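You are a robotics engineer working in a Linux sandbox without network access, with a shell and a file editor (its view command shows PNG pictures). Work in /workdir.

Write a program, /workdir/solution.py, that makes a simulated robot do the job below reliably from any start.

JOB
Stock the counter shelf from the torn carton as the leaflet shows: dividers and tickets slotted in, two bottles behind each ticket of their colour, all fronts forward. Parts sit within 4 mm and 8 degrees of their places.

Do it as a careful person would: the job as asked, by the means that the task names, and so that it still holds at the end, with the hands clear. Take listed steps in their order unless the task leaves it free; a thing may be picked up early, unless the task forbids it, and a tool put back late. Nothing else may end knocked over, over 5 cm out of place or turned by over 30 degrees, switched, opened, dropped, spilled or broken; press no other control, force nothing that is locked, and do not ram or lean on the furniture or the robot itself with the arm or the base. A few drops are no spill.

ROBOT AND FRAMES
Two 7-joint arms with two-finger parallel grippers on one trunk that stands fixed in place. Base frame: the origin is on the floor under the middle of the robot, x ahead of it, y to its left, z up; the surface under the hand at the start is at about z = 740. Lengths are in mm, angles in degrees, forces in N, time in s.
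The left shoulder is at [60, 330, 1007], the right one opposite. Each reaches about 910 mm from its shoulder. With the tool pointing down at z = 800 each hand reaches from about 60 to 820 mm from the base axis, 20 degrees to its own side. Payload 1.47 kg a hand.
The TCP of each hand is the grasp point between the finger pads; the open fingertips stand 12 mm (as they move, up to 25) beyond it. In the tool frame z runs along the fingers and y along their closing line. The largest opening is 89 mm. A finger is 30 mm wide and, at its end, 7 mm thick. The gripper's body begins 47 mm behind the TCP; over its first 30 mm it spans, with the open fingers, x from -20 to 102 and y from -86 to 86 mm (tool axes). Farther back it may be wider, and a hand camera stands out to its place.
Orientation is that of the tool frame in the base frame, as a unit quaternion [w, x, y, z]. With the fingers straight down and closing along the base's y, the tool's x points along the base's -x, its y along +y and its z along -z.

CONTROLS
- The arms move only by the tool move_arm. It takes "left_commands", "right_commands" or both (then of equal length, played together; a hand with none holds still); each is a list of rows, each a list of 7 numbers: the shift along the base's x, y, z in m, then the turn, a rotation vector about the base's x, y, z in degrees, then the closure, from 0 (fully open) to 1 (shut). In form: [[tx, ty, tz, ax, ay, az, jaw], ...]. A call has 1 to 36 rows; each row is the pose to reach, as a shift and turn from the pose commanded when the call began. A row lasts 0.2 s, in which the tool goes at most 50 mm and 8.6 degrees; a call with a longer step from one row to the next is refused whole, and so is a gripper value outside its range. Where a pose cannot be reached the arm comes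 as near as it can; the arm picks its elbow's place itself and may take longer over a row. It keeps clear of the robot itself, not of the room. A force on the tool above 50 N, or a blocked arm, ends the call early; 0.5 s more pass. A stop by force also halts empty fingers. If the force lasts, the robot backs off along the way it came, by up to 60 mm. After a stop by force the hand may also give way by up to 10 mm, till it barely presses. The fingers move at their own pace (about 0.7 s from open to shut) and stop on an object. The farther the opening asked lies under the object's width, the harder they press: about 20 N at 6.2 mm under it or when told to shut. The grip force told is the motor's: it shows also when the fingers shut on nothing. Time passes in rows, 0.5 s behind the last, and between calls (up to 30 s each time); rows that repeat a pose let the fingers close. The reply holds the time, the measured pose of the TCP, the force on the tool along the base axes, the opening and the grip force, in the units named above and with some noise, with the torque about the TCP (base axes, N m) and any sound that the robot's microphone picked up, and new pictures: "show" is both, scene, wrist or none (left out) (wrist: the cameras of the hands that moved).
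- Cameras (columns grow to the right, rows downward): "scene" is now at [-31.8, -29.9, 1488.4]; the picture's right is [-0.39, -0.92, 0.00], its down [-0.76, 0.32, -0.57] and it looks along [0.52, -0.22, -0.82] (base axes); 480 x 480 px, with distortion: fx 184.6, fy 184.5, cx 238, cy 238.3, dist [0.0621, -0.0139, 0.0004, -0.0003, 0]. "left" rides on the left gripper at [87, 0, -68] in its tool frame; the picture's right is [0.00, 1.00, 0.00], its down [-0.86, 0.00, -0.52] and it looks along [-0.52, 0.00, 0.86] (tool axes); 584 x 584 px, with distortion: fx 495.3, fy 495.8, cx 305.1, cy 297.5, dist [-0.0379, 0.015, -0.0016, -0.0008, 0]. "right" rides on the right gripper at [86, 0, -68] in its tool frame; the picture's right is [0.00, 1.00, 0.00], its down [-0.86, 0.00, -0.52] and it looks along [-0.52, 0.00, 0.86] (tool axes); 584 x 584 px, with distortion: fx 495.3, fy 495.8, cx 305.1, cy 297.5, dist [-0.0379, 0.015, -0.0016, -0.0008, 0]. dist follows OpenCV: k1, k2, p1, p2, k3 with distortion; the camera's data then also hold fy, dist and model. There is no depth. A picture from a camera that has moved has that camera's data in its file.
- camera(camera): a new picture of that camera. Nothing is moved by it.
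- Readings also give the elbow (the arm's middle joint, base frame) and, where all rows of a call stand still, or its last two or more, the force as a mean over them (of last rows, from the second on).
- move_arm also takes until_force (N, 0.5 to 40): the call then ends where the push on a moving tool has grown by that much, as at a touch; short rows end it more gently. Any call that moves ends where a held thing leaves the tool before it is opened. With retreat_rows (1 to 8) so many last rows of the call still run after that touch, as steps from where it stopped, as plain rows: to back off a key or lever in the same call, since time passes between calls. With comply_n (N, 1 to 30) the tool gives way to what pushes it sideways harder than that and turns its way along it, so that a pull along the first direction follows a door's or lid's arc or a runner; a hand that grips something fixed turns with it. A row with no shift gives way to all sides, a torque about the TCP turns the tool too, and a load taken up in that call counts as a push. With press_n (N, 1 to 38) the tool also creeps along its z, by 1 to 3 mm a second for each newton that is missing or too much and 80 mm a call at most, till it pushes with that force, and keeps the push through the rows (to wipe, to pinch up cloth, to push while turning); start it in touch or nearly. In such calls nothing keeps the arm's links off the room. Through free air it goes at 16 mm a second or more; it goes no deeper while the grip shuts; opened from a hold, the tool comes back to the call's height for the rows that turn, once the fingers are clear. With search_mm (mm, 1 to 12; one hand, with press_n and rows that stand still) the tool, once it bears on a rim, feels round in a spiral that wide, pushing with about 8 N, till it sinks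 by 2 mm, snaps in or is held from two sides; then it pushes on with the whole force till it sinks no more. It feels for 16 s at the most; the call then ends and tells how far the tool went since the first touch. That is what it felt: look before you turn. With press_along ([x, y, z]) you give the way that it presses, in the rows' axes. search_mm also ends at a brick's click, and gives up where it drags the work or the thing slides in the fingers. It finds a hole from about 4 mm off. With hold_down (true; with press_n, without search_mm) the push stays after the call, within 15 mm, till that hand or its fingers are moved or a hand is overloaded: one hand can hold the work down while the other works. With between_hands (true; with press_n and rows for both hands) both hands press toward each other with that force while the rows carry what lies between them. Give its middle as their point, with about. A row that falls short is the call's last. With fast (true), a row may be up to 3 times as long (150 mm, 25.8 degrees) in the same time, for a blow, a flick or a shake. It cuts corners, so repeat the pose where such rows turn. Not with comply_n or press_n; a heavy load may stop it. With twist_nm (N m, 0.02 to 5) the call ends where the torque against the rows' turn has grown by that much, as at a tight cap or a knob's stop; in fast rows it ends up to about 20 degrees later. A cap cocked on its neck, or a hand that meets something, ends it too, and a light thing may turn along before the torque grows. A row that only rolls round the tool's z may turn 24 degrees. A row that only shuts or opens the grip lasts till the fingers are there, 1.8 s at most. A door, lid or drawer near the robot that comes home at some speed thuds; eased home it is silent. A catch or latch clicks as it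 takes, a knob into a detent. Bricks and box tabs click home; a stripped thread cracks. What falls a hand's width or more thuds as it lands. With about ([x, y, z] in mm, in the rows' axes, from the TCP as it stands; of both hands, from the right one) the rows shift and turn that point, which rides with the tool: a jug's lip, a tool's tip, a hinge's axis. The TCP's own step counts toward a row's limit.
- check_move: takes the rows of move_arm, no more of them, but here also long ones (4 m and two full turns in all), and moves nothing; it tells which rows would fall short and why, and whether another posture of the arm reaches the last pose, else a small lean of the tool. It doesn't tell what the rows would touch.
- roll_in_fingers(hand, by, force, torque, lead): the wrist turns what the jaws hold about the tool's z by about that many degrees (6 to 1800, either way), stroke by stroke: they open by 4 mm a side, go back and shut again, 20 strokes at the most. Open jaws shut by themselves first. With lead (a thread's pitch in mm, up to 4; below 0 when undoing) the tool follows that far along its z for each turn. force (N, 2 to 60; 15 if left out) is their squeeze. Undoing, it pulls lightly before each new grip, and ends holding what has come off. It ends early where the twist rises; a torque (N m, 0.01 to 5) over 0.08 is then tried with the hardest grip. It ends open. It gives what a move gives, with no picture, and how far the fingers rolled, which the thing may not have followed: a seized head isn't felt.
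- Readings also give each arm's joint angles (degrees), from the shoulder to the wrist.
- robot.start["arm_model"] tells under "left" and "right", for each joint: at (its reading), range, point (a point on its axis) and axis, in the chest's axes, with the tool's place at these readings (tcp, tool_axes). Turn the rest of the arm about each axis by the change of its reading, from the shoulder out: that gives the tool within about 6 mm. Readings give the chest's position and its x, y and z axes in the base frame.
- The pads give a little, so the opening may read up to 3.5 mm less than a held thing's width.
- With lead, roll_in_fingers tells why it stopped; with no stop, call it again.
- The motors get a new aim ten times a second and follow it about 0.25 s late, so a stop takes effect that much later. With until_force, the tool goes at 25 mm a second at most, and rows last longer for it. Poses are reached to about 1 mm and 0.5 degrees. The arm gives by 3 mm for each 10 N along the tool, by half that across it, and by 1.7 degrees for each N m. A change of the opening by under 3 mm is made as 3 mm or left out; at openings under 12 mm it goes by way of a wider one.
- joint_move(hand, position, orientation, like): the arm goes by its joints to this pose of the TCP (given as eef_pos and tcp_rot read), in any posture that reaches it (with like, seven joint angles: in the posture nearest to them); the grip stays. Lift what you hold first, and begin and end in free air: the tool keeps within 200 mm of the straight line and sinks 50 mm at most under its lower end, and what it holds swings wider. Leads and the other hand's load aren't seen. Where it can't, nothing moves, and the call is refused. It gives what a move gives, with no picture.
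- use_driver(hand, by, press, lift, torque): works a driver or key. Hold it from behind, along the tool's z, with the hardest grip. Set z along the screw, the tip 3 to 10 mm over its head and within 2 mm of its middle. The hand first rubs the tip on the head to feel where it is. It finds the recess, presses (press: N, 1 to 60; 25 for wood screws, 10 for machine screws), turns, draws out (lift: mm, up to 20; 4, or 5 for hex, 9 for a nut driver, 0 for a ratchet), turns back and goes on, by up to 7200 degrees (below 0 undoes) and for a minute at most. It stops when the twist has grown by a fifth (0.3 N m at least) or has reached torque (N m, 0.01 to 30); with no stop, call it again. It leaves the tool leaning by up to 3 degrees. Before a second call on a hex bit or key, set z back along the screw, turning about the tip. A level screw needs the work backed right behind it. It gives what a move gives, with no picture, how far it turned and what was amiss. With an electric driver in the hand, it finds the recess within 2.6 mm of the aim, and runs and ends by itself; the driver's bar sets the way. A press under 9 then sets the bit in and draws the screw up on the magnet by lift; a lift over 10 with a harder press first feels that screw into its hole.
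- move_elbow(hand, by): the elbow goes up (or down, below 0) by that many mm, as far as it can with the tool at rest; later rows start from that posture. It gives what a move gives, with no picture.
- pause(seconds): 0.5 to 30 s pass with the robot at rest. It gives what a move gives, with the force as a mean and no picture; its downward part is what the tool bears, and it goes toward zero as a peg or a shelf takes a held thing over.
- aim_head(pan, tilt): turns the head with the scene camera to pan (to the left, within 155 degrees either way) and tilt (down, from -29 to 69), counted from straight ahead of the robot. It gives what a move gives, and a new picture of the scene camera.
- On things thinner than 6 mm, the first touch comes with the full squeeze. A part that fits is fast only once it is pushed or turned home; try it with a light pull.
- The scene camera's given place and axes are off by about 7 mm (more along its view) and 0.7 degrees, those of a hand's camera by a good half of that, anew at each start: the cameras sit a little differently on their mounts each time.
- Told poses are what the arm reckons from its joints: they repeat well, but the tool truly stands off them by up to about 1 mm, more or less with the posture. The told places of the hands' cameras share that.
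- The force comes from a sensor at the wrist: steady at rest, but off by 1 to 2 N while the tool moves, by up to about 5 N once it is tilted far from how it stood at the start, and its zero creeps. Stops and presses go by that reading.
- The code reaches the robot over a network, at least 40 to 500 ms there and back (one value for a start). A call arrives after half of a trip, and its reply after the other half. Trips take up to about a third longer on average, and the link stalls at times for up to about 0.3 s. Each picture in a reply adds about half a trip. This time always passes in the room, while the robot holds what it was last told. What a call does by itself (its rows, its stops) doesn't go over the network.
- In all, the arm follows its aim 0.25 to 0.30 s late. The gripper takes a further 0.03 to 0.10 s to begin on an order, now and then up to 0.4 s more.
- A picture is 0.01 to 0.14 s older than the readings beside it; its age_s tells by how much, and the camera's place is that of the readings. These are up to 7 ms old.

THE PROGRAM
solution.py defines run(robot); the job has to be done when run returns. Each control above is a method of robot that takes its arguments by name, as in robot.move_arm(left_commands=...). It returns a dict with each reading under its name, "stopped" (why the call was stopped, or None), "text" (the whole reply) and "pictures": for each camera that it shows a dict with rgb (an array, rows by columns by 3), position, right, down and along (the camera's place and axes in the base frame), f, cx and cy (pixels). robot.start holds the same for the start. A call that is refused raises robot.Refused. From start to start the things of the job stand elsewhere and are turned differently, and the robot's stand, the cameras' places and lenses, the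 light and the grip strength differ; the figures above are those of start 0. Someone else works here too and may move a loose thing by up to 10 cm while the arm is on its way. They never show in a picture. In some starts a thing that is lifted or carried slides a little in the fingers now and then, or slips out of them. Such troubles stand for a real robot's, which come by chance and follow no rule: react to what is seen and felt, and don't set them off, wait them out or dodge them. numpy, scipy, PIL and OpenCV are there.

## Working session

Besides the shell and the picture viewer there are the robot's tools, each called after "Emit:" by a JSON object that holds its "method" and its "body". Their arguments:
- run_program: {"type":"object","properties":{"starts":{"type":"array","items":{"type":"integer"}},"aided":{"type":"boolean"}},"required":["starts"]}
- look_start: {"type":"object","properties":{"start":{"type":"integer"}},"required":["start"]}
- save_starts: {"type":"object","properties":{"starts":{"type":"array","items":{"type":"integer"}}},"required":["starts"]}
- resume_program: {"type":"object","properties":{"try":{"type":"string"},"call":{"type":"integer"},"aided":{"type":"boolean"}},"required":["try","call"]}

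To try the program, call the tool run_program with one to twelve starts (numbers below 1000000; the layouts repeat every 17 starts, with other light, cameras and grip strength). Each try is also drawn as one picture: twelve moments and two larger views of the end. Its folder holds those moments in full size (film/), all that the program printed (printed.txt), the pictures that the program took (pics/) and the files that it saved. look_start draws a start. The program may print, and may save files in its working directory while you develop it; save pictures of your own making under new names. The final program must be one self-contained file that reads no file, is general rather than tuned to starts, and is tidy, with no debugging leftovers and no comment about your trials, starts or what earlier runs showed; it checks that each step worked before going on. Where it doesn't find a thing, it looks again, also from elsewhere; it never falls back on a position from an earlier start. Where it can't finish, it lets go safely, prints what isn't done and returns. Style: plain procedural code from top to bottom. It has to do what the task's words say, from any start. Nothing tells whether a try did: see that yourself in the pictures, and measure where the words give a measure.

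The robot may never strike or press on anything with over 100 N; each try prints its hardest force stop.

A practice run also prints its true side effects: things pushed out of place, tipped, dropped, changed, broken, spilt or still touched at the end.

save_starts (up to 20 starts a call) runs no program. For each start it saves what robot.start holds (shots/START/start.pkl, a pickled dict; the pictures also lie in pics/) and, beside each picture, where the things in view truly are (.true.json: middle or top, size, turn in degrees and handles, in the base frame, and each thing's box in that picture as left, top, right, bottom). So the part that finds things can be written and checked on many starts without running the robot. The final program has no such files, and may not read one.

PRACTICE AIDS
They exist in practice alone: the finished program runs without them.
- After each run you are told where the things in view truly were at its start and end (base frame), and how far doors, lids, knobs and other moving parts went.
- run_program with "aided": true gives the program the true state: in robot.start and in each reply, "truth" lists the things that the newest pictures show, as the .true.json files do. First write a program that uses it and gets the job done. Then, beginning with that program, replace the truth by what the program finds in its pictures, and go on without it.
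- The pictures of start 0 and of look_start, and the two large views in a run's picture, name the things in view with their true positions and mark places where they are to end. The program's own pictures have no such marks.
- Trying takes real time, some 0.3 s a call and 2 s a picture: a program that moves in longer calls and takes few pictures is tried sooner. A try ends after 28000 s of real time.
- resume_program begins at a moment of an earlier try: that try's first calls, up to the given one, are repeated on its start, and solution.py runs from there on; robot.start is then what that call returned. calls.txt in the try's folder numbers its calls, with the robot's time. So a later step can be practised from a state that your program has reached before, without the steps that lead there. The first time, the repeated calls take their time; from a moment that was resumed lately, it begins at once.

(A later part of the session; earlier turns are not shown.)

View /workdir/v/a.png

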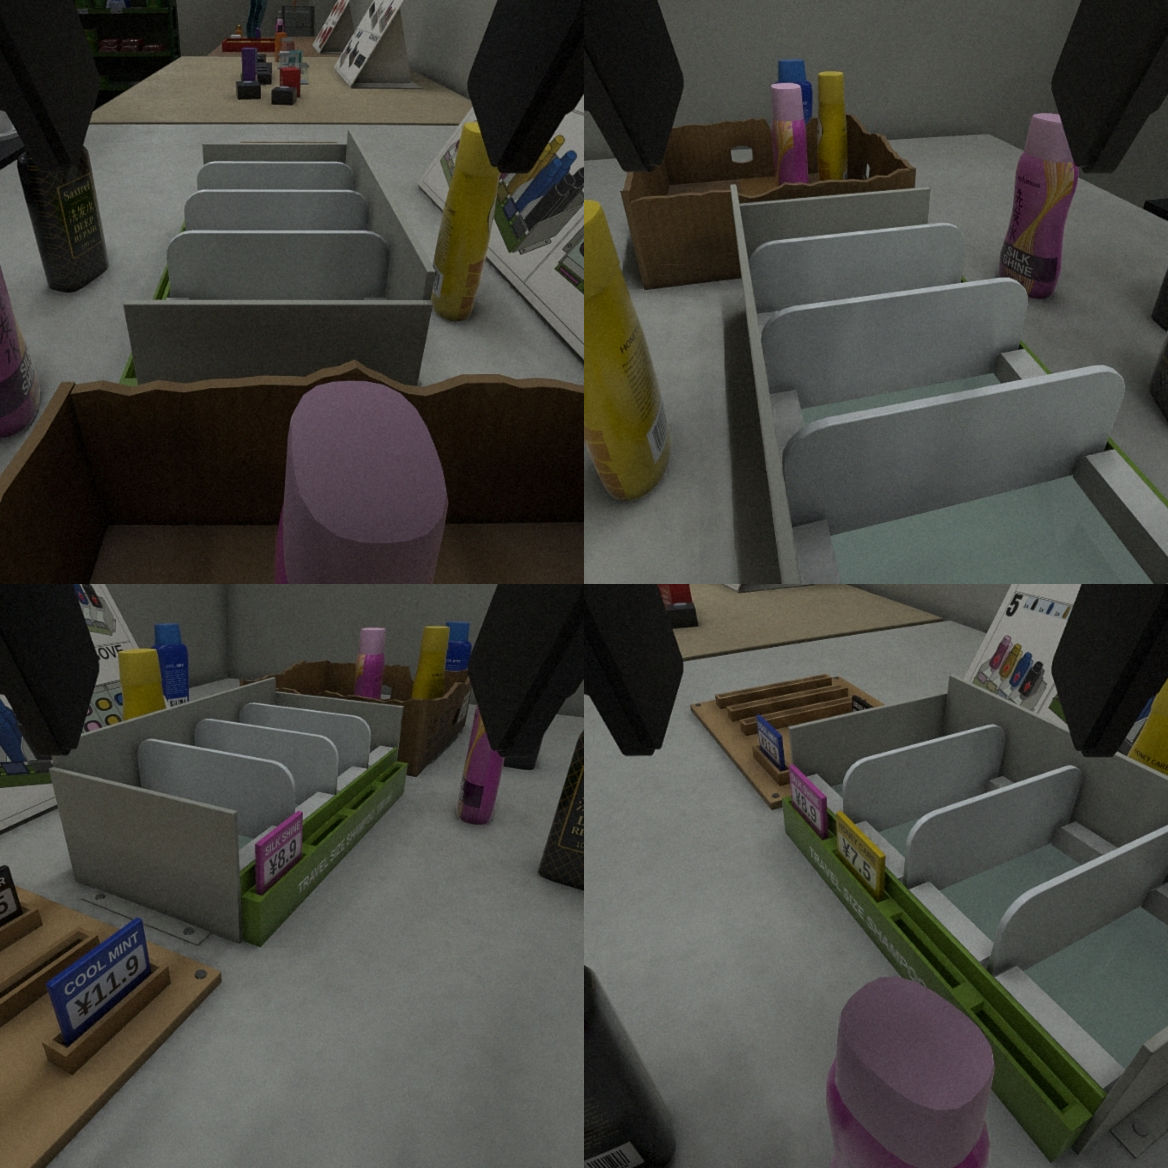

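Emit:
{"method": "run_program", "body": {"starts": [180,181,182,183]}}

```text
start 180: the program ran to its end; ended at 1596 s after 493 calls; force stops 0; side effects: none; picture: runs/042_start180/film.png
truly, at the start (base frame, mm): shelf divider middle [635.0, 100.0, 777.0], turned -90.0 degrees; shelf divider middle [635.0, 58.0, 777.0], turned -90.0 degrees; shelf divider middle [635.0, 16.0, 777.0], turned -90.0 degrees; shelf ticket middle [610.0, -72.0, 769.0], turned -90.0 degrees; travel shampoo middle [751.0, -333.0, 807.0], turned -89.0 degrees; travel shampoo middle [511.0, -481.0, 807.0], turned -42.0 degrees; shelf ticket middle [710.0, -72.0, 769.0], turned -90.0 degrees; travel shampoo middle [694.0, -628.0, 812.0], turned -131.0 degrees; travel shampoo middle [548.0, -817.0, 807.0], turned 11.0 degrees; shelf ticket middle [560.0, -72.0, 769.0], turned -90.0 degrees; travel shampoo middle [792.0, -554.0, 807.0], turned -80.0 degrees; travel shampoo middle [432.0, -623.0, 807.0], turned 75.0 degrees; shelf ticket middle [660.0, -72.0, 769.0], turned -90.0 degrees; travel shampoo middle [619.0, -554.0, 812.0], turned -21.0 degrees; travel shampoo middle [889.0, -600.0, 807.0], turned -29.0 degrees
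truly, at the end (base frame, mm): shelf divider middle [615.0, -370.0, 799.0], turned -90.0 degrees; shelf divider middle [615.0, -300.0, 799.0], turned -90.0 degrees; shelf divider middle [615.0, -230.0, 799.0], turned -90.0 degrees; shelf ticket middle [540.0, -196.0, 782.0], turned -90.0 degrees; travel shampoo middle [592.0, -194.0, 837.0], turned -90.0 degrees; travel shampoo middle [639.0, -194.0, 837.0], turned -92.0 degrees; shelf ticket middle [539.0, -265.0, 781.0], turned -90.0 degrees; travel shampoo middle [638.0, -266.0, 837.0], turned -91.0 degrees; travel shampoo middle [592.0, -265.0, 837.0], turned -93.0 degrees; shelf ticket middle [539.0, -335.0, 781.0], turned -90.0 degrees; travel shampoo middle [593.0, -335.0, 837.0], turned -91.0 degrees; travel shampoo middle [639.0, -335.0, 837.0], turned -89.0 degrees; shelf ticket middle [539.0, -405.0, 781.0], turned -90.0 degrees; travel shampoo middle [639.0, -404.0, 837.0], turned -91.0 degrees; travel shampoo middle [593.0, -405.0, 837.0], turned -91.0 degrees; torn carton middle [651.0, -624.0, 782.0], turned -90.0 degrees

start 181: the program ran to its end; ended at 1382 s after 471 calls; force stops 0; side effects: none; picture: runs/042_start181/film.png
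truly, at the start (base frame, mm): shelf divider middle [585.0, 150.0, 777.0], turned -90.0 degrees; shelf divider middle [585.0, 108.0, 777.0], turned -90.0 degrees; shelf divider middle [585.0, 66.0, 777.0], turned -90.0 degrees; shelf ticket middle [560.0, -22.0, 769.0], turned -90.0 degrees; travel shampoo middle [341.0, -268.0, 807.0], turned 6.0 degrees; travel shampoo middle [805.0, -474.0, 807.0], turned 2.0 degrees; shelf ticket middle [660.0, -22.0, 769.0], turned -90.0 degrees; travel shampoo middle [303.0, -568.0, 807.0], turned -20.0 degrees; travel shampoo middle [395.0, -526.0, 807.0], turned 178.0 degrees; shelf ticket middle [510.0, -22.0, 769.0], turned -90.0 degrees; travel shampoo middle [681.0, -647.0, 812.0], turned 4.0 degrees; travel shampoo middle [674.0, -482.0, 812.0], turned -56.0 degrees; shelf ticket middle [610.0, -22.0, 769.0], turned -90.0 degrees; travel shampoo middle [700.0, -414.0, 807.0], turned 15.0 degrees; travel shampoo middle [429.0, -194.0, 807.0], turned -134.0 degrees
truly, at the end (base frame, mm): shelf divider middle [565.0, -319.0, 799.0], turned -90.0 degrees; shelf divider middle [565.0, -249.0, 799.0], turned -90.0 degrees; shelf divider middle [565.0, -179.0, 799.0], turned -90.0 degrees; shelf ticket middle [489.0, -145.0, 781.0], turned -90.0 degrees; travel shampoo middle [588.0, -144.0, 837.0], turned -91.0 degrees; travel shampoo middle [543.0, -145.0, 837.0], turned -90.0 degrees; shelf ticket middle [489.0, -215.0, 781.0], turned -90.0 degrees; travel shampoo middle [544.0, -214.0, 837.0], turned -88.0 degrees; travel shampoo middle [588.0, -213.0, 837.0], turned -90.0 degrees; shelf ticket middle [489.0, -285.0, 781.0], turned -90.0 degrees; travel shampoo middle [543.0, -285.0, 837.0], turned -90.0 degrees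; travel shampoo middle [588.0, -285.0, 837.0], turned -89.0 degrees; shelf ticket middle [489.0, -354.0, 781.0], turned -90.0 degrees; travel shampoo middle [588.0, -355.0, 837.0], turned -90.0 degrees; travel shampoo middle [542.0, -354.0, 837.0], turned -89.0 degrees; torn carton middle [601.0, -574.0, 782.0], turned -90.0 degrees

start 182: the program ran to its end; ended at 1262 s after 444 calls; force stops 0; side effects: none; picture: runs/042_start182/film.png
truly, at the start (base frame, mm): shelf divider middle [585.0, 150.0, 777.0], turned -90.0 degrees; shelf divider middle [585.0, 108.0, 777.0], turned -90.0 degrees; shelf divider middle [585.0, 66.0, 777.0], turned -90.0 degrees; shelf ticket middle [560.0, -22.0, 769.0], turned -90.0 degrees; travel shampoo middle [750.0, -560.0, 807.0], turned 172.0 degrees; travel shampoo middle [382.0, -310.0, 807.0], turned 89.0 degrees; shelf ticket middle [660.0, -22.0, 769.0], turned -90.0 degrees; travel shampoo middle [716.0, -372.0, 807.0], turned -21.0 degrees; travel shampoo middle [527.0, -489.0, 812.0], turned -20.0 degrees; shelf ticket middle [510.0, -22.0, 769.0], turned -90.0 degrees; travel shampoo middle [508.0, -783.0, 807.0], turned -131.0 degrees; travel shampoo middle [776.0, -484.0, 807.0], turned -135.0 degrees; shelf ticket middle [610.0, -22.0, 769.0], turned -90.0 degrees; travel shampoo middle [661.0, -655.0, 812.0], turned -161.0 degrees; travel shampoo middle [695.0, -204.0, 807.0], turned 69.0 degrees
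truly, at the end (base frame, mm): shelf divider middle [566.0, -319.0, 799.0], turned -90.0 degrees; shelf divider middle [565.0, -250.0, 799.0], turned -90.0 degrees; shelf divider middle [565.0, -179.0, 799.0], turned -90.0 degrees; shelf ticket middle [489.0, -145.0, 781.0], turned -89.0 degrees; travel shampoo middle [542.0, -145.0, 837.0], turned -90.0 degrees; travel shampoo middle [588.0, -145.0, 837.0], turned -89.0 degrees; shelf ticket middle [489.0, -215.0, 781.0], turned -90.0 degrees; travel shampoo middle [589.0, -213.0, 837.0], turned -91.0 degrees; travel shampoo middle [542.0, -215.0, 837.0], turned -90.0 degrees; shelf ticket middle [489.0, -284.0, 781.0], turned -90.0 degrees; travel shampoo middle [543.0, -286.0, 837.0], turned -91.0 degrees; travel shampoo middle [589.0, -285.0, 837.0], turned -89.0 degrees; shelf ticket middle [489.0, -354.0, 781.0], turned -90.0 degrees; travel shampoo middle [543.0, -356.0, 837.0], turned -89.0 degrees; travel shampoo middle [589.0, -353.0, 837.0], turned -89.0 degrees; torn carton middle [601.0, -574.0, 782.0], turned -90.0 degrees

start 183: the program ran to its end; ended at 1445 s after 516 calls; force stops 0; side effects: none; picture: runs/042_start183/film.png
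truly, at the start (base frame, mm): shelf divider middle [585.0, 200.0, 777.0], turned -90.0 degrees; shelf divider middle [585.0, 158.0, 777.0], turned -90.0 degrees; shelf divider middle [585.0, 116.0, 777.0], turned -90.0 degrees; shelf ticket middle [560.0, 28.0, 769.0], turned -90.0 degrees; travel shampoo middle [314.0, -384.0, 807.0], turned 7.0 degrees; travel shampoo middle [712.0, -482.0, 812.0], turned -32.0 degrees; shelf ticket middle [660.0, 28.0, 769.0], turned -90.0 degrees; travel shampoo middle [626.0, -597.0, 812.0], turned -166.0 degrees; travel shampoo middle [583.0, -435.0, 812.0], turned 134.0 degrees; shelf ticket middle [510.0, 28.0, 769.0], turned -90.0 degrees; travel shampoo middle [540.0, -586.0, 812.0], turned 172.0 degrees; travel shampoo middle [709.0, -583.0, 812.0], turned 15.0 degrees; shelf ticket middle [610.0, 28.0, 769.0], turned -90.0 degrees; travel shampoo middle [704.0, -307.0, 807.0], turned -42.0 degrees; travel shampoo middle [319.0, -561.0, 807.0], turned 85.0 degrees
truly, at the end (base frame, mm): shelf divider middle [566.0, -270.0, 799.0], turned -90.0 degrees; shelf divider middle [566.0, -200.0, 799.0], turned -90.0 degrees; shelf divider middle [565.0, -130.0, 799.0], turned -90.0 degrees; shelf ticket middle [489.0, -95.0, 781.0], turned -90.0 degrees; travel shampoo middle [589.0, -94.0, 837.0], turned -90.0 degrees; travel shampoo middle [543.0, -95.0, 837.0], turned -90.0 degrees; shelf ticket middle [489.0, -165.0, 781.0], turned -90.0 degrees; travel shampoo middle [543.0, -165.0, 837.0], turned -91.0 degrees; travel shampoo middle [589.0, -166.0, 837.0], turned -90.0 degrees; shelf ticket middle [489.0, -236.0, 781.0], turned -90.0 degrees; travel shampoo middle [589.0, -236.0, 837.0], turned -90.0 degrees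; travel shampoo middle [543.0, -235.0, 837.0], turned -90.0 degrees; shelf ticket middle [489.0, -305.0, 781.0], turned -90.0 degrees; travel shampoo middle [588.0, -305.0, 837.0], turned -90.0 degrees; travel shampoo middle [543.0, -305.0, 837.0], turned -91.0 degrees; torn carton middle [630.0, -520.0, 782.0], turned -90.0 degrees
```

```bash
cd /workdir && cmp solution.py final.py && echo same && python3 -m py_compile solution.py && wc -l solution.py && grep -n "open(\|truth\|pickle\|imwrite\|print(" solution.py
```

```text
same
1864 solution.py
1845:        print("Not done:", place["colour"] or "a", place["kind"], "is not in its place.")
1858:        print("Nothing is done: the shelf, the rack, the carton or the leaflet was not found.")
```

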